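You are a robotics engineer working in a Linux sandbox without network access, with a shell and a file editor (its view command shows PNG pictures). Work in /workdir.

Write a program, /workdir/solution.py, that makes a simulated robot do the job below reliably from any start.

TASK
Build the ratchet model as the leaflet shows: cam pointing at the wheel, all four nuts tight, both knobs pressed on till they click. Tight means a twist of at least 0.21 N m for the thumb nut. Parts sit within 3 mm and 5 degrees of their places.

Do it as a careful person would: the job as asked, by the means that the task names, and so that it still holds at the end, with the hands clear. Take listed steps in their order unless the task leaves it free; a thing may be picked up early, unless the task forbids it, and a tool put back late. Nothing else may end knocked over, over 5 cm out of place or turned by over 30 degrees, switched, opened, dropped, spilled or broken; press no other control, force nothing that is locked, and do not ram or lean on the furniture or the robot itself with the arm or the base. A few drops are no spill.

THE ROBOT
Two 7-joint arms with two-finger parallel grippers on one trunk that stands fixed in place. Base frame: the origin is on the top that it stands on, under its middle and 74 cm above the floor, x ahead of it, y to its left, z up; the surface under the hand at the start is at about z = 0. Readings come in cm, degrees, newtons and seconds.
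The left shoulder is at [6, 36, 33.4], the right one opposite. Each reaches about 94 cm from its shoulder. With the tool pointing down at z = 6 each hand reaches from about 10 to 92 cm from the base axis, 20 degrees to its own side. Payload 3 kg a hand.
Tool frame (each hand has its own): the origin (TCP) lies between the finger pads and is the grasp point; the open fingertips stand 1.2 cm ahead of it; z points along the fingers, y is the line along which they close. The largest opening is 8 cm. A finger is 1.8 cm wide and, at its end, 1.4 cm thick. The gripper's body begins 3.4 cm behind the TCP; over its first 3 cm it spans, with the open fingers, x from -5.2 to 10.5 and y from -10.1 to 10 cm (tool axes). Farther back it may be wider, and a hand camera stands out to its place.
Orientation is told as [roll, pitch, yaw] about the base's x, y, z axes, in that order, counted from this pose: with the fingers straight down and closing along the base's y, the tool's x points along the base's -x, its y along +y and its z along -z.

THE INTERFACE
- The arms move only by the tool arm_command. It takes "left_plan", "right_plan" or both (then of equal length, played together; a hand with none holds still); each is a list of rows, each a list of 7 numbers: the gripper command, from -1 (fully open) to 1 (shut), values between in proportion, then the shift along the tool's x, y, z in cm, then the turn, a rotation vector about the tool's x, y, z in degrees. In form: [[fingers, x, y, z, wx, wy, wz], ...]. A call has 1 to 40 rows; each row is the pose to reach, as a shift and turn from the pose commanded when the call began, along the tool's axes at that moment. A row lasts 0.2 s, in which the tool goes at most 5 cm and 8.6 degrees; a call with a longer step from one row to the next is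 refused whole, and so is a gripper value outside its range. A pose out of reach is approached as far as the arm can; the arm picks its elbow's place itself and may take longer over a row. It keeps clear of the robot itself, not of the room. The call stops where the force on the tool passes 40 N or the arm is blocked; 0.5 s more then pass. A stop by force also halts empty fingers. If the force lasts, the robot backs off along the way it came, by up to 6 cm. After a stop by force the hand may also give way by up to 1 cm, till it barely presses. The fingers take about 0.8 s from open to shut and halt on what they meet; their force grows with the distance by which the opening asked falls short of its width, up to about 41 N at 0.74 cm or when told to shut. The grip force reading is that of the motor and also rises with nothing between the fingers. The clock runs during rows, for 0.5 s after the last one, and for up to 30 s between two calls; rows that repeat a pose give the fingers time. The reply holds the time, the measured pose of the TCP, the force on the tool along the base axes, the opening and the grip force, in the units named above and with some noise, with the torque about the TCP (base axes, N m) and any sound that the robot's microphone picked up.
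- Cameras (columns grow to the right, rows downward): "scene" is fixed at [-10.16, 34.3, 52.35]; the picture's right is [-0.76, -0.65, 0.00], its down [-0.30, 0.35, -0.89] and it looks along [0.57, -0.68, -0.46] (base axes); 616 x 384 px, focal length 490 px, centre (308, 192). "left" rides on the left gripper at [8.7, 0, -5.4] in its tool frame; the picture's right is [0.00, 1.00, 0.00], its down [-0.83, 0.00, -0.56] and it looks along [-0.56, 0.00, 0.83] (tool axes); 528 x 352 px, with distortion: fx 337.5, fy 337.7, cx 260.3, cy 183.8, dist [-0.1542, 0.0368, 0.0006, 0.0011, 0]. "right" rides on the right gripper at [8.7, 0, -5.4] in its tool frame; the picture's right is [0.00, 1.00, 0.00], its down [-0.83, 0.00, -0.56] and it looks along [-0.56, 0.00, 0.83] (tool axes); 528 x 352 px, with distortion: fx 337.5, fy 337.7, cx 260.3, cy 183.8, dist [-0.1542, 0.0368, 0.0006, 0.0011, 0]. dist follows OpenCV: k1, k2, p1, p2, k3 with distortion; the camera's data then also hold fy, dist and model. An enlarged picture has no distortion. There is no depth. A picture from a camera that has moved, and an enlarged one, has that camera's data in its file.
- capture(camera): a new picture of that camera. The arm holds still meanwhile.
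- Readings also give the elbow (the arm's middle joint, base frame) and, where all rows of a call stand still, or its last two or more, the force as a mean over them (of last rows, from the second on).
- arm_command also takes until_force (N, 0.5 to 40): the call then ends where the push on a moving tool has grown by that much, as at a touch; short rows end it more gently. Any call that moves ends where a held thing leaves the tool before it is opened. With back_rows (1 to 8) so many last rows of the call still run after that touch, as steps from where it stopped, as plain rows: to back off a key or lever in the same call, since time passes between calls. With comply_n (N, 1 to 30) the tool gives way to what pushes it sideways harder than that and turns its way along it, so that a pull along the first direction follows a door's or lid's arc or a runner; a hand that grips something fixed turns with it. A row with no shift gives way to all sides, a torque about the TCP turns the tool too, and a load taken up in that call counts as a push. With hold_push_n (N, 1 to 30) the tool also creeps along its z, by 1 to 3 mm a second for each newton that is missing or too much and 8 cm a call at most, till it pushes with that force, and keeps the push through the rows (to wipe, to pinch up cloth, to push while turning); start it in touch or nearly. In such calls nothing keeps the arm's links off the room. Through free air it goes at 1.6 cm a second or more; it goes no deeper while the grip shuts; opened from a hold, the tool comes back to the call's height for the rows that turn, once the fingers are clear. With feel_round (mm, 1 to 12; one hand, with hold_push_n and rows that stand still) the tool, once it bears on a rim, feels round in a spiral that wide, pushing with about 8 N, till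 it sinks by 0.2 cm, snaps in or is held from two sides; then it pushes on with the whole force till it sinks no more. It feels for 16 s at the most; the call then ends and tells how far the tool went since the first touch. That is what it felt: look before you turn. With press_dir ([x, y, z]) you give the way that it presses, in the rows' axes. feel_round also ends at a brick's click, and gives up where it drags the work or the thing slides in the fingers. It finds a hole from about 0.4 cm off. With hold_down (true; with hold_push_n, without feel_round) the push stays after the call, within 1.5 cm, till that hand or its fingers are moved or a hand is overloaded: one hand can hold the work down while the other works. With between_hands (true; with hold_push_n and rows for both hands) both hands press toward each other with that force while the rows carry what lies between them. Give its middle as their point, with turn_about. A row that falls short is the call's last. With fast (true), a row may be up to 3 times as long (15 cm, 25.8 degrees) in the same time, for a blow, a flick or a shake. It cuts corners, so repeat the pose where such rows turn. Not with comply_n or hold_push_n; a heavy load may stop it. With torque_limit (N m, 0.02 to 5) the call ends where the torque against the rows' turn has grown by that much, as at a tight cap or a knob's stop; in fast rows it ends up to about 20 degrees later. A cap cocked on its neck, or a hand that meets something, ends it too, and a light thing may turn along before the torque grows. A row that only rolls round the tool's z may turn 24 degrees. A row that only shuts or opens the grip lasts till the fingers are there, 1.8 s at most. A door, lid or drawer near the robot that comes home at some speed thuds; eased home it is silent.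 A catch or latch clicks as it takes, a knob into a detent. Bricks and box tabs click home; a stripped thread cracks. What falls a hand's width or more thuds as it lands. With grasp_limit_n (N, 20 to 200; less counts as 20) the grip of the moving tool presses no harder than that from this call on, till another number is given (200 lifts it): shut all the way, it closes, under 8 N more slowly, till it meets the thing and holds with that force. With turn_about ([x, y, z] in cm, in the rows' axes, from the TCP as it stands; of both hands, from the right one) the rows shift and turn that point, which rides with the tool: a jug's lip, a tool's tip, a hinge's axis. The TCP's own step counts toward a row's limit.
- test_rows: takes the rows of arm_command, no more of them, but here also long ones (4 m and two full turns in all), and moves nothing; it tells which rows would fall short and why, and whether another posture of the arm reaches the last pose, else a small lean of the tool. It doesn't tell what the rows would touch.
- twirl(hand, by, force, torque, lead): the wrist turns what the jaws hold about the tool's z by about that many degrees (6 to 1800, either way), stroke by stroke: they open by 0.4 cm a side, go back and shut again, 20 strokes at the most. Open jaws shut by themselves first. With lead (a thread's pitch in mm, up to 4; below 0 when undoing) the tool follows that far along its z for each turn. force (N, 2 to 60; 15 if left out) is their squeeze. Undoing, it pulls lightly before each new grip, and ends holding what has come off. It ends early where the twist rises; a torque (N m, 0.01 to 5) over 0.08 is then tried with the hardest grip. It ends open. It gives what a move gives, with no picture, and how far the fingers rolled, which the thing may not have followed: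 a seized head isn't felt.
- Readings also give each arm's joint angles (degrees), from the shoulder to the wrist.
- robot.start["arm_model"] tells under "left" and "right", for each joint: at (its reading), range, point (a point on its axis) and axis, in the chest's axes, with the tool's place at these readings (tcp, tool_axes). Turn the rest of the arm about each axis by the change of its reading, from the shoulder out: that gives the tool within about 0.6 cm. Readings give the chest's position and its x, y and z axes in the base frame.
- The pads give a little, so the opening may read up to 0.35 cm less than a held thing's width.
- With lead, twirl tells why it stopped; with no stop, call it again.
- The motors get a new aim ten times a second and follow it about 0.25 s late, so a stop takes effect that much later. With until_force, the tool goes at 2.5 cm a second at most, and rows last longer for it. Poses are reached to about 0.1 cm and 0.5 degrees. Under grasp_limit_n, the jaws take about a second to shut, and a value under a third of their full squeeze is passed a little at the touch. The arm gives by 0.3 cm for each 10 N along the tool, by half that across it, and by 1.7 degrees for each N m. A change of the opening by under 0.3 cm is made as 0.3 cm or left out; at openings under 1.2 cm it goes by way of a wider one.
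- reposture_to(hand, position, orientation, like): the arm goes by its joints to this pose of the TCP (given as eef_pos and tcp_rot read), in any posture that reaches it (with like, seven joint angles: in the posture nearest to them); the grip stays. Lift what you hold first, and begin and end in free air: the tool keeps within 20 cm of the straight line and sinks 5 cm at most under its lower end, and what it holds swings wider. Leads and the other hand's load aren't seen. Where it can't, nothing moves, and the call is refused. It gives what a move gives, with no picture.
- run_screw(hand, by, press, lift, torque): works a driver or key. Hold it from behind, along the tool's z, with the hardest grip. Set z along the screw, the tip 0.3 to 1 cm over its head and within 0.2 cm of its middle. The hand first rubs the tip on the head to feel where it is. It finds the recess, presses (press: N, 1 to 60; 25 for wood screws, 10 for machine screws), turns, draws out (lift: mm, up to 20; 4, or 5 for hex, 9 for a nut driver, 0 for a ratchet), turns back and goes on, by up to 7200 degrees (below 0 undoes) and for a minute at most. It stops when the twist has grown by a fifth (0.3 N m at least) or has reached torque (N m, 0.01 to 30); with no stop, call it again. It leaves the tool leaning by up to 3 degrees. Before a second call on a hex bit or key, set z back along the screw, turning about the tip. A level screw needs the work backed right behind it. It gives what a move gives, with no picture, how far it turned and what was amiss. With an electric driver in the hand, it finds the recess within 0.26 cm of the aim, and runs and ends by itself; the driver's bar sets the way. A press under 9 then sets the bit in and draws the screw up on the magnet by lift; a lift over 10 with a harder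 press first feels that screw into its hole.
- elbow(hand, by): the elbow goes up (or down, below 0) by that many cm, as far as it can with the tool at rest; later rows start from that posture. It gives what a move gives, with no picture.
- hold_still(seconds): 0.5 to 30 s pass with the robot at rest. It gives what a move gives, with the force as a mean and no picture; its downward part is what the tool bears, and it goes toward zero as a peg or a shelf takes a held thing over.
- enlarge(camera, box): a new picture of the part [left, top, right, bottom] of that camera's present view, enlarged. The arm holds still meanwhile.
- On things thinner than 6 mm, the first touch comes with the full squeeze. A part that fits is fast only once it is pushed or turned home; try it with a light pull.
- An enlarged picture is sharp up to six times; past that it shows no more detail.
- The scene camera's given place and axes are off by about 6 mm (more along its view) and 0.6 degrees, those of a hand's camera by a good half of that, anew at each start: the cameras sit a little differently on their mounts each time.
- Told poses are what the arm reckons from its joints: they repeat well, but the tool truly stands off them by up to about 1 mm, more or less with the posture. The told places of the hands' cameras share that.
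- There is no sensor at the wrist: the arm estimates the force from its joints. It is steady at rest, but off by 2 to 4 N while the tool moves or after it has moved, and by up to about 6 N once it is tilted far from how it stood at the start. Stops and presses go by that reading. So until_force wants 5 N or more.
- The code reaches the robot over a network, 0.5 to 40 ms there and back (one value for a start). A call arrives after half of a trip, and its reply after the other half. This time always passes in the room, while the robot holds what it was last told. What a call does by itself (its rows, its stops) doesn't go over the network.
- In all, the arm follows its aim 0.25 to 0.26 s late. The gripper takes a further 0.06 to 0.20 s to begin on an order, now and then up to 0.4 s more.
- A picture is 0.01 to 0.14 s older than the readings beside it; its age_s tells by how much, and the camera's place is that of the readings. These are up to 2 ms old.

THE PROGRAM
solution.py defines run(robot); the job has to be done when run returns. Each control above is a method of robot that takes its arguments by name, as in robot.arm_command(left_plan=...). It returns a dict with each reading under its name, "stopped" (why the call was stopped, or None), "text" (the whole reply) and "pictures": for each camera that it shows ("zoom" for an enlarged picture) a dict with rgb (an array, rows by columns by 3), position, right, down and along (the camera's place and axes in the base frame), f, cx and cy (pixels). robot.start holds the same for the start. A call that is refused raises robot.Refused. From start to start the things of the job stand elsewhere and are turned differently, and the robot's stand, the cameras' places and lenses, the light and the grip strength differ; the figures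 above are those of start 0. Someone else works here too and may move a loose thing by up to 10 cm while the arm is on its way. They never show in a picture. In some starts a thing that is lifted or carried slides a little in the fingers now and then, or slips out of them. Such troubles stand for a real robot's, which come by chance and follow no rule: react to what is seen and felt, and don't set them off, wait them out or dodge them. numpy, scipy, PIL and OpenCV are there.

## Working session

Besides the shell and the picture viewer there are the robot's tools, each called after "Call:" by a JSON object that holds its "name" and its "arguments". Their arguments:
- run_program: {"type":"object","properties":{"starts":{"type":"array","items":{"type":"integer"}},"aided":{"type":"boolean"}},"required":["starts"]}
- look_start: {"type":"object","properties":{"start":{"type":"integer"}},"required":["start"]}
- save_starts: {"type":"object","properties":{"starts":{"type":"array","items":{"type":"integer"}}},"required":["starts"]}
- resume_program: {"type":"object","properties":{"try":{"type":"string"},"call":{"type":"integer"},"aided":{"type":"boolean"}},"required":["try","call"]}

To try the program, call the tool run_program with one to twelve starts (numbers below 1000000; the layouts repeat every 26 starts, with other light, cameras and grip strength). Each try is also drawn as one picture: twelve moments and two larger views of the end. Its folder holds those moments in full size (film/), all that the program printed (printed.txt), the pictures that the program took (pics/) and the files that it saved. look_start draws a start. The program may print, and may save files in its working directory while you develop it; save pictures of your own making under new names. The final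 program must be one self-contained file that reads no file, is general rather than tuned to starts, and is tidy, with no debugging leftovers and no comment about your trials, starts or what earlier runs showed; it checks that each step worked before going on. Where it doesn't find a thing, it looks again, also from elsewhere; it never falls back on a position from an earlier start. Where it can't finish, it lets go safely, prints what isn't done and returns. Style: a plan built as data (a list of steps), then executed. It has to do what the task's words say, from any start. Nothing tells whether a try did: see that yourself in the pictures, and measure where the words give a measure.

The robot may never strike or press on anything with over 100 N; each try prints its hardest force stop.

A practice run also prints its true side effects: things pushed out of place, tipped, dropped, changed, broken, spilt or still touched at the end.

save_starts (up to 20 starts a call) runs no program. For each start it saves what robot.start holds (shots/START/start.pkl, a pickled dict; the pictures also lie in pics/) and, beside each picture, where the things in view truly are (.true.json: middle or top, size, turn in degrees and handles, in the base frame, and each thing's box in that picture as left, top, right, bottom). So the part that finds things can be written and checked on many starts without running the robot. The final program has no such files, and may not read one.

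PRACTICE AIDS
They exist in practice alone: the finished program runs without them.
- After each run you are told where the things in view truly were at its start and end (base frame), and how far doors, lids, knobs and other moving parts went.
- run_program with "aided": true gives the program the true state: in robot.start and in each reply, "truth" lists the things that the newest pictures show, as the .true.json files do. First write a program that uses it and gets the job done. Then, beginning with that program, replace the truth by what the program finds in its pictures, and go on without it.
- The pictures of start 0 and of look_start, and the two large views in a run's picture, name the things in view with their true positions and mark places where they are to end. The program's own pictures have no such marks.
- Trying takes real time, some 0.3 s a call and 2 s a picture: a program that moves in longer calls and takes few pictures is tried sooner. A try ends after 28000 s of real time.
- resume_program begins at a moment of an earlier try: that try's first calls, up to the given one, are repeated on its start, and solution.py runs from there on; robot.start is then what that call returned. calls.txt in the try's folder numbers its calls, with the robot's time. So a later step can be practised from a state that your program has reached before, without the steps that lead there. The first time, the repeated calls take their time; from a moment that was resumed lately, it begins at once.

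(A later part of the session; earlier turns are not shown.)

```bash
cd /workdir && cat src/4_arm.py src/5_views.py
```

```text
# ---------------------------------------------------------------- the arms

LINKS = [(0, 33.3, 0), (0, 0, -90), (0, 31.6, 90), (8.25, 0, 90), (-8.25, 38.4, -90), (0, 0, 90), (8.8, 0, 90)]
JOINT_LOW = np.array([-164.0, -99.0, -164.0, -174.0, -164.0, 1.0, -164.0])
JOINT_HIGH = np.array([164.0, 99.0, 164.0, -6.0, 164.0, 213.0, 164.0])
JOINT_WEIGHT = np.array([1.0, 1.0, 0.8, 0.8, 0.5, 0.5, 0.25])
HAND = 8
LINK_BALLS = {    # balls that cover each link, in its own frame
    0: [(0, 0, 3, 7.5), (-7, 3, 3, 7.5), (-7, -3, 3, 7.5), (0, 0, 10, 6.2), (-6, 0, 8, 7)],
    1: balls_along((0, 0, -17), (0, -3, -6), 6.0, 3),
    2: balls_along((0, 0, -7), (0, 0, 7), 6.2, 3) + balls_along((0, -7, 4), (0, -19, 0), 6.0, 3),
    3: balls_along((0, 0, -10), (4, 3, -4), 5.8, 3),
    4: balls_along((0, 0, -6.5), (0, 0, 6.5), 5.9, 3) + balls_along((-4, 4, 3), (-8.25, 10, 0), 5.8, 2),
    5: balls_along((0, 0, -24), (0, 3, -19), 5.8, 2) + balls_along((0, 7, -15), (0, 9, -5), 3.6, 4)
    + balls_along((0, 8, 0), (0, 0, 0), 5.2, 3),
    6: balls_along((8.8, 3.5, 0), (8.8, -1, 0), 5.0, 2),
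    7: [(0, 0, 7, 4.7), (4.5, 4.5, 8.3, 3)],
    HAND: balls_along((0, -7.5, -6.6), (0, 7.5, -6.6), 3.5, 6) + balls_along((0, -4.8, -0.5), (0, 4.8, -0.5), 1.8, 3)
    + [(8.7, 0, -6.2, 2.5), (5, 0, -8.5, 2), (-3.8, 0, -6.4, 2.2)]}
BALL_LINK = np.array([link for link, balls in LINK_BALLS.items() for _ in balls])
BALLS = np.array([ball for balls in LINK_BALLS.values() for ball in balls], float)
OPEN = 8.0
FINGERTIP = 1.2
TRAVEL_GAP = 2.5


def link_step(index, angle):
    offset, rise, twist = LINKS[index]
    ca, sa = round(np.cos(np.radians(twist))), round(np.sin(np.radians(twist)))
    c, s = np.cos(np.radians(angle)), np.sin(np.radians(angle))
    step = np.zeros(np.shape(angle) + (4, 4))
    step[..., 0, 0], step[..., 0, 1], step[..., 0, 3], step[..., 3, 3] = c, -s, offset, 1
    step[..., 1, 0], step[..., 1, 1], step[..., 1, 2], step[..., 1, 3] = s * ca, c * ca, -sa, -sa * rise
    step[..., 2, 0], step[..., 2, 1], step[..., 2, 2], step[..., 2, 3] = s * sa, c * sa, ca, ca * rise
    return step


def hand_prisms(opening):
    """The fingers, the gripper's body and what is mounted on it, in the tool frame."""
    fingers = [brick(0.9, thick / 2, low, high, y=side * (opening + thick) / 2) for side in (1, -1)
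               for thick, low, high in ((1.5, -0.6, FINGERTIP), (2.1, -2.0, -0.6), (2.7, -3.4, -2.0))]
    return fingers + [brick(2.2, 10.2, -10, -3.4), brick(1.3, 1.6, -8.1, -4.7, x=-3.9),
                      brick(1.8, 1.8, -8.0, -4.6, x=8.7)]


@cache
def hand_points(opening):
    """Points all over the faces of the hand that look towards the work."""
    points = []
    for prism in hand_prisms(opening):
        xs, ys = (np.linspace(a, b, int((b - a) / 0.55) + 2) for a, b in zip(prism.outline[2], prism.outline[0]))
        points += itertools.product(xs, ys, [prism.high])
        points += itertools.product(xs[[0, -1]], ys[::2], [prism.low, (prism.low + prism.high) / 2])
    return np.array(points)


class Chain:
    """The kinematics of one arm.  Joint angles are counted as the links' table counts them."""

    def __init__(self, side):
        right = side == "right"
        self.signs = np.array([1, 1, 1, -1, 1, -1, 1] if right else [-1, 1, -1, -1, -1, -1, -1], float)
        self.zeros = np.array([0, 0, 0, 0, 0, 180, 45 if right else -45], float)
        self.foot = pose((6, -36 if right else 36, 0.1))
        self.flange = upright(0, 0, 20.7, 135 if right else -135)

    def frames(self, joints):
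        frames = [np.broadcast_to(self.foot, joints.shape[:-1] + (4, 4))]
        for index in range(7):
            frames.append(frames[-1] @ link_step(index, joints[..., index]))
        return np.stack(frames + [frames[-1] @ self.flange], -3)

    def tool(self, joints):
        return self.frames(joints)[..., HAND, :, :]

    def balls(self, joints, links=BALL_LINK, balls=BALLS):
        frames = np.take(self.frames(joints), links, -3)
        return (frames[..., :3, :3] @ balls[:, :3, None])[..., 0] + frames[..., :3, 3]

    def postures(self, tool):
        """All postures that reach a pose, sampled along the last joint."""
        q7 = np.arange(-162, 163, 3.0)
        wrist = inverse(self.foot) @ tool @ inverse(self.flange) @ inverse(link_step(6, q7))
        sx, sy, sz = (inverse(wrist) @ [0, 0, LINKS[0][1], 1])[:, :3].T
        jog, upper, fore = LINKS[3][0], LINKS[2][1], LINKS[4][1]
        a, b = np.hypot(jog, upper), np.hypot(jog, fore)
        with np.errstate(invalid="ignore"):
            q4 = (np.arccos((a * a + b * b - sx * sx - sy * sy - sz * sz) / (2 * a * b))
                  - np.pi - np.arctan(jog / upper) - np.arctan(jog / fore))
            across = jog - jog * np.cos(q4) - upper * np.sin(q4)
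            spread = np.arccos((jog * np.sin(q4) - upper * np.cos(q4) - fore) / np.hypot(sx, sy))
        found = []
        for bend, flip in itertools.product((1, -1), repeat=2):
            q6 = np.arctan2(sx, sy) + bend * spread
            q5 = np.arctan2(sz / across, (np.cos(q6) * sx - np.sin(q6) * sy) / across)
            middle = np.degrees([q4, q5, q6])
            middle[2] = (middle[2] + 70) % 360 - 70
            forearm = link_step(3, middle[0]) @ link_step(4, middle[1]) @ link_step(5, middle[2])
            axes = flip * wrist[:, :3, :3] @ forearm[:, :3, :3].transpose(0, 2, 1)
            shoulder = np.degrees([np.arctan2(axes[:, 1, 2], axes[:, 0, 2]),
                                   flip * np.arccos(np.clip(flip * axes[:, 2, 2], -1, 1)),
                                   np.arctan2(axes[:, 2, 1], -axes[:, 2, 0])])
            found.append(np.vstack([shoulder, middle, q7]).T)
        found = np.vstack(found)
        return found[joint_margin(found) >= 0]

    def follow(self, joints, goal):
        """The postures through which the arm passes when its tool goes straight to a pose."""
        start = self.tool(joints)
        way = unscrew(inverse(start) @ goal)
        count = int(max(length(way[:3]) / 1.0, length(way[3:]) / 4)) + 1
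        path = [joints]
        for share in list(np.arange(1, count + 1) / count) + [1]:
            frames = self.frames(path[-1])
            now, aim, axes = frames[HAND], start @ screw(way * share), frames[1:HAND, :3, 2]
            jacobian = np.c_[np.cross(axes, now[:3, 3] - frames[1:HAND, :3, 3]), axes].T
            error = np.r_[aim[:3, 3] - now[:3, 3], Rotation.from_matrix(aim[:3, :3] @ now[:3, :3].T).as_rotvec()]
            path.append(path[-1] + np.degrees(np.linalg.lstsq(jacobian, error, rcond=None)[0]))
        path = np.array(path)
        smooth = np.abs(np.diff(path, axis=0)).max() < 9 and np.abs(path[-1] - path[-2]).max() < 1
        return path if smooth and joint_margin(path).min() > min(1, joint_margin(joints)) - 0.01 else None


def joint_margin(joints):
    return np.minimum(joints - JOINT_LOW, JOINT_HIGH - joints).min(-1)


def ball_gaps(centres, radii, others, other_radii):
    """The least gap between two sets of balls, for each posture."""
    squares = ((centres ** 2).sum(-1)[..., None] + (others ** 2).sum(-1)[..., None, :]
               - 2 * centres @ np.swapaxes(others, -1, -2))
    return (np.sqrt(np.maximum(squares, 0)) - radii[:, None] - other_radii).min((-1, -2))


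class Arm:
    """One arm: where it stands, where it may go, and its moves."""

    def __init__(self, robot, side, room):
        self.robot, self.side, self.room, self.chain = robot, side, room, Chain(side)
        self.rest = np.array([0, -45, 0, -95, 0, 60, 45.0] if side == "right" else [75, -25, 0, -110, 0, 85, 0.0])
        self.other = None
        self.load, self.grip = None, None    # the thing in the fingers and its pose in the tool frame
        self.fingers = -1.0
        self.random = np.random.default_rng(0)
        self.read(robot.start)

    def read(self, reply):
        def reading(name):
            return np.array(reply[f"{self.side}_{name}"], float)
        self.tool = pose(reading("eef_pos"), turn("xyz", reading("tcp_rot")) @ FINGERS_DOWN)
        self.joints = reading("joint angles") * self.chain.signs + self.chain.zeros
        self.width, self.force = float(reading("grip_width")), reading("ft_force")
        if self.load:
            self.load.frame = self.tool @ self.grip
        return reply

    def gap(self, joints, working=False, other=None):
        """The least room round the arm in each posture.  At work, the hand may come near the table."""
        links, balls = BALL_LINK, BALLS
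        if self.load and not working:
            extra = np.array([(*carry(self.grip, (*xy, prism.low + 0.5)), 1.0) for prism in self.load.kind.prisms
                              for xy in prism.outline[::len(prism.outline) // 4]])
            links, balls = np.r_[links, [HAND] * len(extra)], np.vstack([balls, extra])
        centres, radii = self.chain.balls(joints, links, balls), balls[:, 3]
        height_on_link = np.where(links == 2, -balls[:, 1], 0)
        moving = (links > 2) | (height_on_link > 10)
        exposed = moving & ((links < HAND) | (not working))
        outer = (links > 5) | ((links == 5) & (balls[:, 2] > -10))
        other_balls = self.other.chain.balls(self.other.joints if other is None else other)

        def between(these, those):
            return ball_gaps(centres[..., these, :], radii[these], centres[..., those, :], radii[those])
        return np.min([
            (self.room.to_table(centres[..., exposed, :]) - radii[exposed]).min(-1),
            (self.room.to_walls(centres[..., exposed, :]) - radii[exposed]).min(-1) - WALL_TRIM,
            ball_gaps(centres[..., moving, :], radii[moving], MAST[:, :3], MAST[:, 3]) - 1.6,
            ball_gaps(centres[..., moving, :], radii[moving], other_balls, BALLS[:, 3]) - 3.6,
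            between(outer, links < 3) - 1.6, between(links == HAND, links < 3) - 3.6,
            between(links == HAND, (links > 2) & (links < 6)) + 1.5], axis=0)

    def awkwardness(self, joints, gaps):
        """Low for postures that are plain, roomy, away from the joints' ends and near the present one."""
        return (0.05 * np.abs(joints - self.joints) @ JOINT_WEIGHT + 0.1 * np.abs(joints[..., 2])
                + 0.05 * np.abs(joints[..., 4]) + 2 * np.maximum(10 - joint_margin(joints), 0)
                + np.maximum(joints[..., 3] + 45, 0) + 8 * np.maximum(4 - gaps, 0))

    def route(self, goal):
        """A free path of straight legs in joint space: direct, or by two trees grown towards each other."""
        ends = np.array([self.joints, goal])
        end_gaps = self.gap(ends) - 0.3

        def span(a, b):
            return length((a - b) * JOINT_WEIGHT)

        def free(a, b):
            steps = np.linspace(a, b, int(span(a, b) / 2) + 2)
            needed = np.minimum(TRAVEL_GAP, (end_gaps + 0.05 * span(steps[:, None], ends)).min(1))
            return (self.gap(steps) >= needed).all()

        if free(*ends):
            return [goal]
        trees = [[[ends[0]]], [[ends[1]]]]    # each tree is the list of its paths from the root
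        for attempt in range(1500):
            tree, other = trees[attempt % 2], trees[1 - attempt % 2]
            share = self.random.random()
            aim = share * ends[0] + (1 - share) * ends[1] + self.random.normal(0, 20 + attempt / 10, 7)
            aim = np.clip(aim, JOINT_LOW + 5, JOINT_HIGH - 5)
            near = min(tree, key=lambda path: span(path[-1], aim))
            aim = near[-1] + (aim - near[-1]) * min(1, self.random.uniform(10, 60) / span(aim, near[-1]))
            if not free(near[-1], aim):
                continue
            tree.append(near + [aim])
            facing = min(other, key=lambda path: span(path[-1], aim))
            if free(aim, facing[-1]):
                path = (tree[-1] + facing[::-1])[::-1 if attempt % 2 else 1]
                legs = [0]
                while legs[-1] < len(path) - 1:
                    legs.append(next((k for k in range(len(path) - 1, legs[-1] + 1, -1)
                                      if free(path[legs[-1]], path[k])), legs[-1] + 1))
                return [path[k] for k in legs[1:]]
        raise Trouble("no free path")

    def swing(self, start, end):
        """Follow a leg, in pieces that the arm accepts and on which the tool stays near a straight line."""
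        tools = self.chain.tool(np.linspace(start, end, 9))
        places = tools[:, :3, 3]
        if (length(places - np.linspace(places[0], places[-1], 9)).max() < 12
                and places[:, 2].min() > places[[0, -1], 2].min() - 3):
            angles = Rotation.from_matrix(tools[-1, :3, :3] @ FINGERS_DOWN).as_euler("xyz", degrees=True)
            try:
                reply = self.call("reposture_to", hand=self.side, position=places[-1].tolist(), orientation=angles.tolist(),
                                  like=((end - self.chain.zeros) * self.chain.signs).tolist())
            except Trouble:
                if np.abs(end - start).max() < 10:
                    raise
            else:
                if reply["stopped"]:
                    raise Trouble(f"the {self.side} arm was stopped on its way")
                return
        self.swing(start, (start + end) / 2)
        self.swing((start + end) / 2, end)

    def travel(self, goal):
        """Go through free air to a posture."""
        if np.abs(goal - self.joints).max() > 1:
            for start, end in itertools.pairwise([self.joints] + self.route(goal)):
                self.swing(start, end)

    def go(self, tools):
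        """Go through free air to whichever of some tool poses suits the arm best."""
        joints = np.vstack([self.chain.postures(tool) for tool in tools])
        gaps = self.gap(joints) if len(joints) else np.zeros(0)
        joints, gaps = joints[gaps > TRAVEL_GAP], gaps[gaps > TRAVEL_GAP]
        trouble = Trouble("out of reach")
        for best in np.argsort(self.awkwardness(joints, gaps))[:60:20]:
            try:
                self.travel(joints[best])
                return self.settle()
            except Trouble as refusal:
                trouble = refusal
        raise trouble

    def call(self, control, **arguments):
        try:
            return self.read(getattr(self.robot, control)(**arguments))
        except self.robot.Refused as refusal:
            raise Trouble(f"{control} was refused: {refusal}") from refusal

    def move(self, goal, step=2.5, **guards):
        """Take the tool straight to a pose, at so many cm a row."""
        way = unscrew(inverse(self.tool) @ goal)
        count = int(np.clip(max(length(way[:3]) / step, length(way[3:]) / 7) + 1, 1, 39))
        rows = [[self.fingers, *(way * min(row / count, 1)).tolist()] for row in range(1, count + 2)]
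        reply = self.call("arm_command", **{f"{self.side}_plan": rows}, **guards)
        if "out of reach" in reply["text"]:
            raise Trouble(f"the {self.side} hand fell short")
        return reply

    def spin(self, degrees):
        """Turn the last joint alone."""
        joints = self.joints + np.eye(7)[6] * degrees
        self.swing(self.joints, joints)

    def set_fingers(self, opening, **guards):
        self.fingers = float(1 - 2 * np.clip(opening / OPEN, 0, 1))
        return self.call("arm_command", **{f"{self.side}_plan": [[self.fingers] + [0.0] * 6] * 2}, **guards)

    def settle(self):
        return self.call("hold_still", seconds=0.5)


# ---------------------------------------------------------------- the hand cameras

LENS = pose((8.66, 0, -5.35), np.array([[0, 1, 0], [-0.8268, 0, -0.5625], [-0.5625, 0, 0.8268]]).T)

TINTS = {    # hue (degrees) and saturation of the parts' colours, with the table taken as grey
    "cream": (-15, 55, 0.075, 0.26), "bronze": (-3, 38, 0.24, 0.85), "yellow": (10, 48, 0.85, 9),
    "green": (60, 140, 0.2, 9), "red": (-42, -8, 0.55, 9), "purple": (-105, -46, 0.22, 9)}


class View:
    """An undistorted picture and the place it was taken from."""

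    def __init__(self, picture, camera):
        arm = camera.arm
        self.camera, self.tool, self.opening = camera, arm.tool, arm.width
        self.joints, self.other_joints = arm.joints, arm.other.joints
        self.rgb = np.asarray(picture["rgb"])
        self.size = np.array(self.rgb.shape[1::-1])
        self.focal, self.middle = picture["f"], np.array([picture["cx"], picture["cy"]]) - 0.5

    @property
    def frame(self):
        return self.tool @ LENS @ screw(self.camera.mount)

    def project(self, points, frame=None):
        local = carry(inverse(self.frame if frame is None else frame), points)
        return local[..., :2] / np.maximum(local[..., 2:], 0.1) * self.focal + self.middle

    def on_level(self, pixels, height):
        frame, pixels = self.frame, np.asarray(pixels, float)
        rays = np.concatenate([(pixels - self.middle) / self.focal, np.ones_like(pixels[..., :1])], -1) @ frame[:3, :3].T
        return frame[:3, 3] + rays * (height - frame[2, 3]) / rays[..., 2:]

    def aimed_at(self):
        """Where the camera's axis meets the table."""
        return self.on_level(self.middle, 0)

    def holds(self, pixels, border=0):
        return ((pixels >= border) & (pixels <= self.size - 1 - border)).all(-1)

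    @cached_property
    def smooth(self):
        return cv2.GaussianBlur(self.rgb.astype(np.float32), (0, 0), 1.0)

    @cached_property
    def tones(self):
        """Brightness and two colour differences, all as logarithms."""
        return np.log(self.smooth + 4) @ np.float32([[0.333, 0.707, -0.408], [0.333, 0, 0.816], [0.333, -0.707, -0.408]])

    def evidence(self, colour):
        """How much each pixel speaks for a part of that colour."""
        if colour in ("steel", "black"):
            return self.tones[..., 0] * (1 if colour == "steel" else -1)
        warm, green = np.moveaxis(self.tones[..., 1:] - self.camera.tint, -1, 0)
        hue, saturation = np.degrees(np.arctan2(green, warm)), np.hypot(warm, green)
        first, last, least, most = TINTS[colour]
        return np.float32((hue > first) & (hue < last) & (saturation > least) & (saturation < most))

    @cached_property
    def unblocked(self):
        """1 where the robot itself is not in the picture."""
        mask, frame, arm = np.ones(self.size[::-1], np.float32), self.frame, self.camera.arm
        for prism in hand_prisms(self.opening)[:6]:
            fill(mask, self.project(carry(self.tool, prism.corners() * (1.1, 1, 1))), 0)
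        centres = np.vstack([MAST[:, :3], arm.other.chain.balls(self.other_joints),
                             arm.chain.balls(self.joints)[BALL_LINK < 5]])
        radii = np.r_[MAST[:, 3], BALLS[:, 3], BALLS[BALL_LINK < 5, 3]]
        rim = disc(1, 0, 0).corners([0])
        for centre, radius in zip(centres, radii):
            if carry(inverse(frame), centre)[2] > radius:
                facing = Rotation.align_vectors([centre - frame[:3, 3]], [(0, 0, 1)])[0].as_matrix()
                fill(mask, self.project(carry(pose(centre, facing), rim * radius)), 0)
        return mask


def flatten(views, image_of, points):
    """What the views show at a grid of points: the values, and where there are any."""
    total, count = 0, 0
    for view in views:
        across, down = np.float32(np.moveaxis(view.project(points), -1, 0))
        seen = cv2.remap(view.unblocked, across, down, cv2.INTER_NEAREST)
        values = cv2.remap(image_of(view), across, down, cv2.INTER_LINEAR, borderMode=cv2.BORDER_REPLICATE)
        total, count = total + (values.T * seen.T).T, count + seen
    return (total.T / np.maximum(count, 1).T).T, count > 0


def grid(corner, cell, cells, level):
    x, y = np.meshgrid(*(start + cell * np.arange(count) for start, count in zip(corner, cells)), indexing="ij")
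    return np.stack([x, y, np.full_like(x, level)], -1)


class Camera:
    """The camera on one hand, with the error of its mounting as far as it has been measured."""

    def __init__(self, arm):
        self.arm, self.mount, self.calibrated, self.tint = arm, np.zeros(6), False, None
        self.data = arm.robot.start["pictures"][arm.side]
        self.size = np.array(self.data["rgb"].shape[1::-1])

    def cut(self, box):
        reply = self.arm.robot.enlarge(camera=self.arm.side, box=[int(edge) for edge in box])
        return View(reply["pictures"]["zoom"], self)

    def wide(self):
        return self.cut([0, 0, *self.size])

    def quarters(self):
        half = self.size * 0.52
        return [self.cut(np.r_[corner, corner + half]) for corner in itertools.product(*zip((0, 0), self.size - half))]

    def close(self, point, radius):
        """An enlargement that shows a ball of that radius round a point."""
        local = carry(inverse(self.arm.tool @ LENS @ screw(self.mount)), point)
        ray, depth = local[:2] / max(local[2], 1), max(local[2], 1)
        k1, k2 = self.data.get("dist", [0, 0])[:2]
        spread = min(ray @ ray, 1)
        middle = (self.data["cx"], self.data["cy"]) + self.data["f"] * ray * (1 + k1 * spread + k2 * spread ** 2)
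        half = self.size * np.clip(self.data["f"] * radius / depth / self.size[1], 1 / 12, 1 / 2)
        middle = np.clip(middle, half, self.size - half)
        return self.cut(np.r_[middle - half, middle + half])

    def aim(self, eye, target):
        """Take the camera to a place from which it looks at a point."""
        along = np.subtract(target, eye) / length(np.subtract(target, eye))
        level = Rotation.align_vectors([along], [(0, 0, -1)])[0].as_matrix() @ FINGERS_DOWN
        self.arm.go([pose(eye, level @ turn("z", roll)) @ inverse(LENS) for roll in range(0, 360, 15)])
```

```bash
cd /workdir && cat src/6_fitting.py src/7_scene.py
```

```text
# ---------------------------------------------------------------- measuring a part by its edges

ON_TABLE = (1.0, 1.0, 0.03, 0, 0, 10)    # how far a pose may be off: shifts, then turns


def edge_points(kind, eye):
    """Points on a part's edges as seen from a place, all in its own frame: points, directions, shades."""
    rows = []
    for prism in (prism for prism in kind.prisms if prism.drawn):
        middle = prism.outline.mean(0)
        if prism.radius:
            angles = np.linspace(0, 2 * np.pi, int(16 + 28 * prism.radius), endpoint=False)
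            spokes = np.c_[np.cos(angles), np.sin(angles)]
            rim = np.c_[middle + prism.radius * spokes, -spokes[:, 1], spokes[:, 0]]
            towards = eye[:2] - middle
            half = np.arccos(min(prism.radius / length(towards), 1))
            sides = np.arctan2(towards[1], towards[0]) + np.array([half, -half])
            uprights = middle + prism.radius * np.c_[np.cos(sides), np.sin(sides)]
        else:
            uprights = prism.outline
            rim = np.array([(*(a + share * (b - a)), *((b - a) / length(b - a)))
                            for a, b in zip(prism.outline, np.roll(prism.outline, -1, axis=0))
                            for share in np.linspace(0, 1, min(int(length(b - a) / 0.15) + 3, 70))[1:-1]])
        flat = prism.low == prism.high
        rows += [(x, y, prism.low, dx, dy, 0, *prism.shade, 0.15 if flat else 0.01) for x, y, dx, dy in rim]
        rows += [(x - dy * prism.chamfer, y + dx * prism.chamfer, prism.high, dx, dy, 0, 0, 0, 0, 0.01 if prism.chamfer else -0.01)
                 for x, y, dx, dy in rim if not flat]
        rows += [(x, y, z, 0, 0, 1, 0, 0, 0, 0) for z in np.arange(prism.low + 0.2, prism.high - 0.1, 0.15) for x, y in uprights]
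    rows = np.array(rows)
    shown = ~hidden(rows[:, :3] + rows[:, 9:] * (0, 0, 1), eye, kind.prisms, -0.04)
    return rows[shown, :3], rows[shown, 3:6], rows[shown, 6:9]


def hidden(points, eye, prisms, margin):
    """Which points cannot be seen from a place because of the prisms, grown by a margin."""
    result, rays = np.zeros(len(points), bool), eye - points
    for prism in (prism for prism in prisms if prism.high > prism.low and not prism.clear):
        normals, limits = prism.faces
        limits = limits + np.r_[np.full(len(limits) - 2, margin), max(margin, 0), 0]
        speeds = rays @ normals.T + 1e-12
        crossings = (limits - points @ normals.T) / speeds
        result |= np.where(speeds < 0, crossings, 0).max(1).clip(0) < np.where(speeds > 0, crossings, 1).min(1).clip(None, 1)
    return result


@dataclass
class Edges:
    """Edges found in one view near those of the drawing."""
    view: View
    points: np.ndarray
    pixels: np.ndarray
    normals: np.ndarray
    scales: np.ndarray     # cm per pixel
    strong: np.ndarray
    share: float           # of the drawing's edges that the view can show
    votes: np.ndarray      # for an edge at each half pixel across the drawing's

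    def misses(self, frame, camera_frame=None):
        offsets = self.view.project(carry(frame, self.points), camera_frame) - self.pixels
        return (offsets * self.normals).sum(1) * self.scales


def find_edges(view, kind, frame, others, reach):
    eye = view.frame[:3, 3]
    points, directions, shades = edge_points(kind, carry(inverse(frame), eye))
    places = carry(frame, points)
    pixels = view.project(places)
    in_tool = carry(inverse(view.tool), np.vstack([places, eye]))
    shown = view.holds(pixels, 4) & ~hidden(in_tool[:-1], in_tool[-1], hand_prisms(view.opening)[:6], 0.1)
    for other in others:
        if length(other.frame[:2, 3] - frame[:2, 3]) < 20:
            back = inverse(other.frame)
            shown &= ~hidden(carry(back, places + (0, 0, 0.2)), carry(back, eye), other.kind.prisms, 0.15)
    along = view.project(carry(frame, points + 0.01 * directions)) - pixels
    scales = length(places - eye) / view.focal
    shown &= length(along) * scales > 0.002
    points, pixels, along, scales, shades = (rows[shown] for rows in (points, pixels, along, scales, shades))
    along = along / length(along)[:, None]
    normals = np.c_[along[:, 1], -along[:, 0]]    # they point into a figure that is seen from above
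    width = max(reach / scales.mean(), 3) if len(points) else 3
    steps = np.arange(-width - 1.5, width + 1.6, 0.5)
    samples = (pixels[:, None, None] + steps[:, None, None] * normals[:, None, None]
               + np.linspace(-3, 3, 4)[:, None] * along[:, None, None])
    profiles = np.stack([ndimage.map_coordinates(view.smooth[..., k], [samples[..., 1], samples[..., 0]], order=1,
                                                 mode="nearest").mean(-1) for k in range(3)], -1)
    slopes = profiles[:, 6:] - profiles[:, :-6]
    strength = np.where(shades.any(1)[:, None], (slopes * shades[:, None]).sum(-1), length(slopes))
    strength = strength / (profiles.mean((1, 2))[:, None] + 20)
    steps, rows = steps[3:-3], np.arange(len(points))
    peaks = (strength[:, 1:-1] >= strength[:, :-2]) & (strength[:, 1:-1] > strength[:, 2:])
    best = (peaks * np.sqrt(strength[:, 1:-1].clip(0)) * np.exp(-(steps[1:-1] / width) ** 2)).argmax(1) + 1
    before, top, after = (strength[rows, best + k] for k in (-1, 0, 1))
    offsets = steps[best] + (0.25 * (before - after) / np.minimum(before - 2 * top + after, -1e-9)).clip(-0.5, 0.5)
    votes = ndimage.grey_dilation(peaks * np.sqrt(strength[:, 1:-1].clip(0.03, 0.25) - 0.03), size=(1, 5))
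    return Edges(view, points, pixels + offsets[:, None] * normals, normals, scales,
                 peaks[rows, best - 1] & (top > 0.06), shown.mean(), ndimage.gaussian_filter1d(votes, 2, mode="constant"))


def best_shift(kind, frame, views, others, reach):
    """The pose, shifted and turned on its level within a reach, at which most of a part's edges are met."""
    along = np.linspace(-reach, reach, 25)
    turns = np.degrees(along[::2] / kind.reach) if kind.closing else [0]
    trials = np.array([(x, y, 0, 0, 0, yaw) for x in along for y in along for yaw in turns])
    scores = -1e-3 * length(trials)
    for edges in (find_edges(view, kind, frame, others, 1.5 * reach) for view in views):
        rates = np.array([edges.misses(nudged(frame, 0.01 * unit)) - edges.misses(frame) for unit in np.eye(6)])
        count = edges.votes.shape[1]
        index = np.rint(count / 2 - 0.5 + 200 * trials @ rates / edges.scales).astype(int).clip(0, count - 1)
        scores += edges.votes[np.arange(len(edges.points)), index].sum(1)
    return nudged(frame, trials[scores.argmax()])


def nudged(frame, change):
    """A pose shifted along the base's axes and turned about its own origin."""
    return pose(frame[:3, 3]) @ screw(change) @ pose(axes=frame[:3, :3])


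@dataclass
class Match:
    kind: Kind
    frame: np.ndarray
    support: float    # the share of the visible edges that were found where the drawing has them
    shown: float
    score: float = 0.0


def refine(kind, frame, views, others=(), slack=ON_TABLE, reaches=(0.4, 0.2, 0.1), mount_slack=np.zeros(6)):
    """Fit a part's pose, and if wanted the camera's mounting, to the edges in some views."""
    camera, slack = views[0].camera, np.r_[slack, mount_slack]
    free, first_mount, state = np.flatnonzero(slack), camera.mount.copy(), np.zeros(12)

    def placed(values):
        return nudged(frame, values[:6])

    def misses(values):
        lens = LENS @ screw(first_mount + values[6:])
        return np.concatenate([edges.misses(placed(values), edges.view.tool @ lens) for edges in found])

    for reach in reaches:
        found = [find_edges(view, kind, placed(state), others, reach) for view in views]
        strong, scales = (np.concatenate([getattr(edges, name) for edges in found]) for name in ("strong", "scales"))
        if strong.sum() < 12:
            return Match(kind, frame, 0.0, 0.0)
        noise = np.hypot(0.015, 0.5 * scales)
        for softness in (reach, reach / 2, reach / 4, reach / 4):
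            errors = misses(state)
            jacobian = np.stack([misses(state + 1e-3 * np.eye(12)[k]) - errors for k in free], 1) / 1e-3
            weights = strong / (1 + (errors / np.hypot(softness, noise)) ** 2) ** 2 / noise ** 2
            weights = weights * min(1, 60 * len(views) / strong.sum())
            normal = jacobian.T @ (jacobian * weights[:, None]) + np.diag(slack[free] ** -2.0)
            state[free] -= np.linalg.solve(normal, jacobian.T @ (weights * errors) + state[free] / slack[free] ** 2)
        camera.mount = first_mount + state[6:]
    support = (strong & (np.abs(misses(state)) < np.hypot(0.05, 1.2 * scales))).mean()
    return Match(kind, placed(state), support, max(edges.share for edges in found))


def locate(kind, frame, views, others=(), reach=0.6, slack=ON_TABLE):
    """Measure a part that lies within a reach of where it is thought to be."""
    return refine(kind, best_shift(kind, frame, views, others, reach), views, others, slack, (0.15, 0.1))


# ---------------------------------------------------------------- finding a part by its colour and outline

def sketch(kind, yaw, slant, cell, half):
    """How a part shows in the evidence at its level, seen along a slant (cm aside per cm of height)."""
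    image = np.zeros((2 * half + 1,) * 2, np.float32)
    side, top, hole = {"steel": (0, 1, -0.7), "black": (1, 0.6, 1)}.get(kind.colour, (1, 1, 0))

    def pixels(points):
        points = carry(upright(0, 0, 0, yaw), points)
        return ((points[:, :2] - (points[:, 2:] - kind.level) * slant) / cell + half)[:, ::-1]
    for prism in kind.prisms:
        if prism.own or (prism.drawn and prism.high > prism.low):
            fill(image, pixels(prism.corners()), side * prism.own)
            fill(image, pixels(prism.corners([prism.high])), top * prism.own)
        elif prism.shade == DARKER:
            fill(image, pixels(prism.corners()), hole)
    return cv2.GaussianBlur(image, (0, 0), 0.8)


def likely_places(kind, views, centre, radius, close=True):
    """Poses near a point at which the views look like the part, best first, each with its likeness."""
    cell = (0.08 if close else 0.2) * (2.5 if kind is BASE else 1)
    eye = views[0].frame[:3, 3]
    slant = (eye[:2] - centre[:2]) / (eye[2] - kind.level) * close
    half = int((kind.reach + 0.6 + 1.2 * length(slant) + (kind is BASE)) / cell)
    steps = int(radius / cell)
    points = grid(centre[:2] - (half + steps) * cell, cell, (2 * (half + steps) + 1,) * 2, kind.level)
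    evidence, seen = flatten(views, lambda view: view.evidence(kind.colour), points)
    if not seen.any():
        return []
    evidence = np.float32(np.where(seen, evidence, np.median(evidence[seen])))
    evidence += 0.04 * np.float32(np.indices(seen.shape).sum(0) % 2)
    yaws = range(0, 180 if kind.sign or kind is COVER else 360, 6 if close or kind is BASE else 20) if kind.closing else [0]
    sketches = [sketch(kind, yaw, slant, cell, half) for yaw in yaws]
    scores = np.array([cv2.matchTemplate(evidence, image, cv2.TM_CCOEFF_NORMED) for image in sketches])
    best, places = scores.max(0) * seen[half:-half, half:-half], []
    for i, j in np.argwhere((best == ndimage.maximum_filter(best, int(2.5 / cell))) & (best > 0.45)):
        which = scores[:, i, j].argmax()
        contrast = best[i, j] * evidence[i:i + 2 * half + 1, j:j + 2 * half + 1].std() / sketches[which].std()
        if contrast > (0.08 if kind.colour == "steel" else 0.4):
            places.append((best[i, j], upright(*points[i + half, j + half, :2], 0, yaws[which])))
    return sorted(places, key=lambda place: -place[0])


def sign_strength(kind, frame, views):
    if not kind.sign:
        return 0.0
    colour, points = kind.sign
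    values, seen = flatten(views, lambda view: view.evidence(colour), carry(frame, points)[None])
    return (values * seen).mean()


def recognise(kind, views, centre, radius, others):
    """The best match for this kind among what the views show near a point, or None."""
    matches = []
    for likeness, frame in likely_places(kind, views, centre, radius)[:2]:
        for half_turn in (0, 180) if kind.sign or kind is COVER else (0,):
            match = refine(kind, frame @ upright(0, 0, 0, half_turn), views, others, reaches=(0.6, 0.3, 0.15, 0.1))
            match.score = match.support + likeness + 2 * sign_strength(kind, match.frame, views)
            matches.append(match)
    return max(matches, key=lambda match: match.score, default=None)


# ---------------------------------------------------------------- the survey of the table

MAP = grid(CORNER, CELL, CELLS, 0)
WORK_WIDTH = 90.0    # the stretch of table, from the side wall on, that is searched


def table_masks(views):
    """From one place: where bare table shows on the map, where something warmer does, and what shows at all."""
    tones, seen = flatten(views, lambda view: view.tones, MAP)
    tones = cv2.GaussianBlur(np.float32(tones), (0, 0), 1.3)
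    warm, green = np.moveaxis(tones[..., 1:] - views[0].camera.tint, -1, 0)
    even = seen & (length(np.hypot(*np.gradient(tones, axis=(0, 1))) * (1, 1.5, 1.5)) < 0.04) & (warm < 0.2)
    labels, _ = ndimage.label(cv2.morphologyEx(np.uint8(even), cv2.MORPH_OPEN, np.ones((4, 4))))
    wide_and_grey = (grown(np.uint8(labels == 0), 3.5) == 0) & (np.abs(warm) < 0.05) & (np.abs(green) < 0.04)
    return np.isin(labels, labels[wide_and_grey]), seen & (warm > 0.1), seen


def bulky(mask):
    """The parts of a mask that are wider than any loose part."""
    return cv2.morphologyEx(np.uint8(mask), cv2.MORPH_OPEN, np.ones((int(10 / CELL) + 1,) * 2))


def side_wall(bare, warm):
    """The straight line at which the table gives way to the wall on the robot's right."""
    along, best = np.arange(0, 70, 1.0), (0, None)
    for yaw in np.arange(-8, 8.1, 0.5):
        normal, run = turn("z", yaw)[:2, 1], turn("z", yaw)[:2, 0]
        offsets = np.arange(-96, -44, CELL)
        line = offsets[:, None, None] * normal + along[:, None] * run

        def band(mask, distances):
            return np.mean([at_cells(mask, line + distance * normal) for distance in distances], 0)
        scores = (band(bare, (1.5, 2.5, 3.5)) * band(warm, (-0.25, -1, -3)) * (1 - band(warm, (0.25, 0.75)))).sum(1)
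        best = max(best, (scores.max(), (normal, offsets[scores.argmax()] + 0.3)), key=lambda pair: pair[0])
    return best[1] if best[0] > 12 else None


class Scene:
    """What is known about the table, and the looking that keeps it up to date."""

    def __init__(self, room):
        self.room, self.stations, self.sightings = room, [], []

    def things(self, kind):
        return [thing for thing in self.room.things if thing.kind is kind]

    def others(self, thing):
        return [other for other in self.room.things if other is not thing]

    def look_from(self, camera, eye, target):
        camera.aim(eye, target)
        views = camera.quarters()
        if camera.tint is None:
            tones, seen = flatten(views, lambda view: view.tones, grid((14, -46), 0.5, (70, 90), 0))
            colours = tones[seen][:, 1:]
            camera.tint = np.median(colours, 0)
            for reach in (0.1, 0.05, 0.03):
                camera.tint = np.median(colours[length(colours - camera.tint) < reach], 0)
        self.stations.append(views)
        return views

    def chart(self):
        """Draw the walls and the fixed things into the room from all survey pictures."""
        bare, warm, seen = (np.any(masks, 0) for masks in zip(*map(table_masks, self.stations)))
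        wall = side_wall(bare, warm & ~bare)
        if wall is None:
            return False
        normal, offset = wall
        ahead = np.array([normal[1], -normal[0]])
        beside, before = MAP[..., :2] @ normal - offset, MAP[..., :2] @ ahead
        depth = max(np.percentile(before[bare & (beside > 1) & (beside < 20)], 99.5), 68)
        self.room.walls = [wall, (-ahead, -depth)]
        free = bare | self.footprints() | (beside < 2) | (before < 14) | (~seen & (before < 40) & (beside < 70))
        fixed = ~free & (grown(bulky(~free), 1.5) > 0)
        fixed = cv2.morphologyEx(np.uint8(fixed & (before < depth)), cv2.MORPH_OPEN, np.ones((15, 15)))
        fixed = np.maximum.accumulate(fixed, axis=0)    # what lies behind a fixed thing may be overhung by it
        inside = ndimage.distance_transform_edt(fixed) * CELL
        self.room.fixtures = np.float32(np.where(fixed, np.minimum(3 + 5 * inside, TALLEST), 0))
        return True

    def footprints(self):
        mask = np.zeros(CELLS, np.uint8)
        for thing in self.room.things:
            for prism in thing.kind.prisms:
                mask |= outline_mask(thing, prism)[0]
        return grown(mask, 1.5) > 0

    def explained(self, view, point, without=None):
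        """Whether a point lies, in a view, on a thing that is already known."""
        pixel, margin = view.project(point), 0.5 * view.focal / length(point - view.frame[:3, 3])
        return any(cv2.pointPolygonTest(cv2.convexHull(np.float32(view.project(carry(thing.frame, prism.corners())))),
                                        tuple(map(float, pixel)), True) > -margin
                   for thing in self.others(without) for prism in thing.kind.prisms)

    def identify(self, camera, views, kind, frame, without=None):
        """Enlarge a likely place and tell which part of that colour stands there."""
        middle = carry(frame, kind.middle)
        views = [camera.close(middle, 7 if kind in (BASE, COVER) else kind.reach + 2.5)] + views * (kind in (BASE, COVER))
        matches = [recognise(rival, views, middle, 2 + length(rival.middle[:2]), self.others(without))
                   for rival in KINDS if rival.colour == kind.colour]
        best = max(filter(None, matches), key=lambda match: match.score, default=None)
        if DEBUG: DEBUG('identify', views, kind, frame, matches)
        return best if best and best.support > 0.55 and best.shown > 0.55 else None

    def candidates(self, views, blocked, kind, without=None):
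        fixed = 1 - grown(1 - bulky(blocked & ~self.footprints()), 1.5)
        normal, offset = self.room.walls[0]
        for _, frame in likely_places(kind, views, views[0].aimed_at(), views[0].frame[2, 3], close=False):
            middle = carry(frame, kind.middle)
            in_area = 0 < middle[0] < 72 and 0 < middle[:2] @ normal - offset < WORK_WIDTH
            if in_area and (kind is BASE or not at_cells(fixed, middle)) and not self.explained(views[0], middle, without):
                yield frame

    def scan(self, camera, views):
        """Add the parts that the views show and that are not known yet."""
        bare, _, seen = table_masks(views)
        for kind in (kind for kind in KINDS if not self.sure_of(kind)):
            for frame in itertools.islice(self.candidates(views, seen & ~bare, kind), kind.count + 2):
                if self.sure_of(kind):
                    break
                match = self.identify(camera, views, kind, frame)
                if match and not self.explained(views[0], carry(match.frame, match.kind.middle)):
                    thing = Thing(match.kind, match.frame, match.support)
                    self.sightings.append((thing, views[0], views[0].project(carry(thing.frame, thing.kind.middle))))
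                    self.room.things.append(thing)
                    for doubtful in sorted(self.things(match.kind), key=lambda thing: -thing.support)[match.kind.count:]:
                        self.room.things.remove(doubtful)

    def sure_of(self, kind):
        return sum(thing.support > 0.7 for thing in self.things(kind)) >= kind.count

    def calibrate(self, camera):
        """Measure how the camera sits on its hand, from pictures of the base taken while only the wrist turns."""
        arm, base, views = camera.arm, self.things(BASE)[0], []
        sweep = np.linspace(-145, 145, 6)
        for lean, height in itertools.product((0, 15, 30, 45), (17, 21)):
            tools = [upright(*base.frame[:2, 3], 0, yaw) @ pose(axes=turn("y", lean)) @ pose((0, 0, height), FINGERS_DOWN)
                     for yaw in range(0, 360, 30)]
            joints = np.vstack([arm.chain.postures(tool) for tool in tools])[::5, None].repeat(len(sweep), 1)
            joints[..., 6] = sweep
            gaps = arm.gap(joints).min(1) if len(joints) else np.zeros(0)
            if (gaps > 2).any():
                break
        else:
            raise Trouble("no room to look at the base")
        for posture in joints[np.argmin(arm.awkwardness(joints[:, 0], gaps) + 1000 * (gaps <= 2))]:
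            if views:
                arm.spin(posture[6] - arm.joints[6])
            else:
                arm.travel(posture)
            arm.settle()
            views.append(camera.wide())
        match = refine(BASE, base.frame, views, self.others(base), (1, 1, 0.03, 0.15, 0.15, 5),
                       (1.2, 0.7, 0.4, 0.2, 0.1), mount_slack=np.full(6, 0.4))
        if DEBUG: DEBUG('calibrate', views, BASE, base.frame, [match])
        if match.support < 0.7:
            camera.mount = np.zeros(6)
            raise Trouble("the base is not where it was")
        for thing, view, pixel in self.sightings:
            shift = view.on_level(pixel, thing.kind.level) - carry(thing.frame, thing.kind.middle)
            thing.frame = pose(shift) @ thing.frame
        base.frame, camera.calibrated, self.sightings = levelled(match.frame), True, []

    def missing(self):
        return [kind.name for kind in KINDS if len(self.things(kind)) < kind.count]
```

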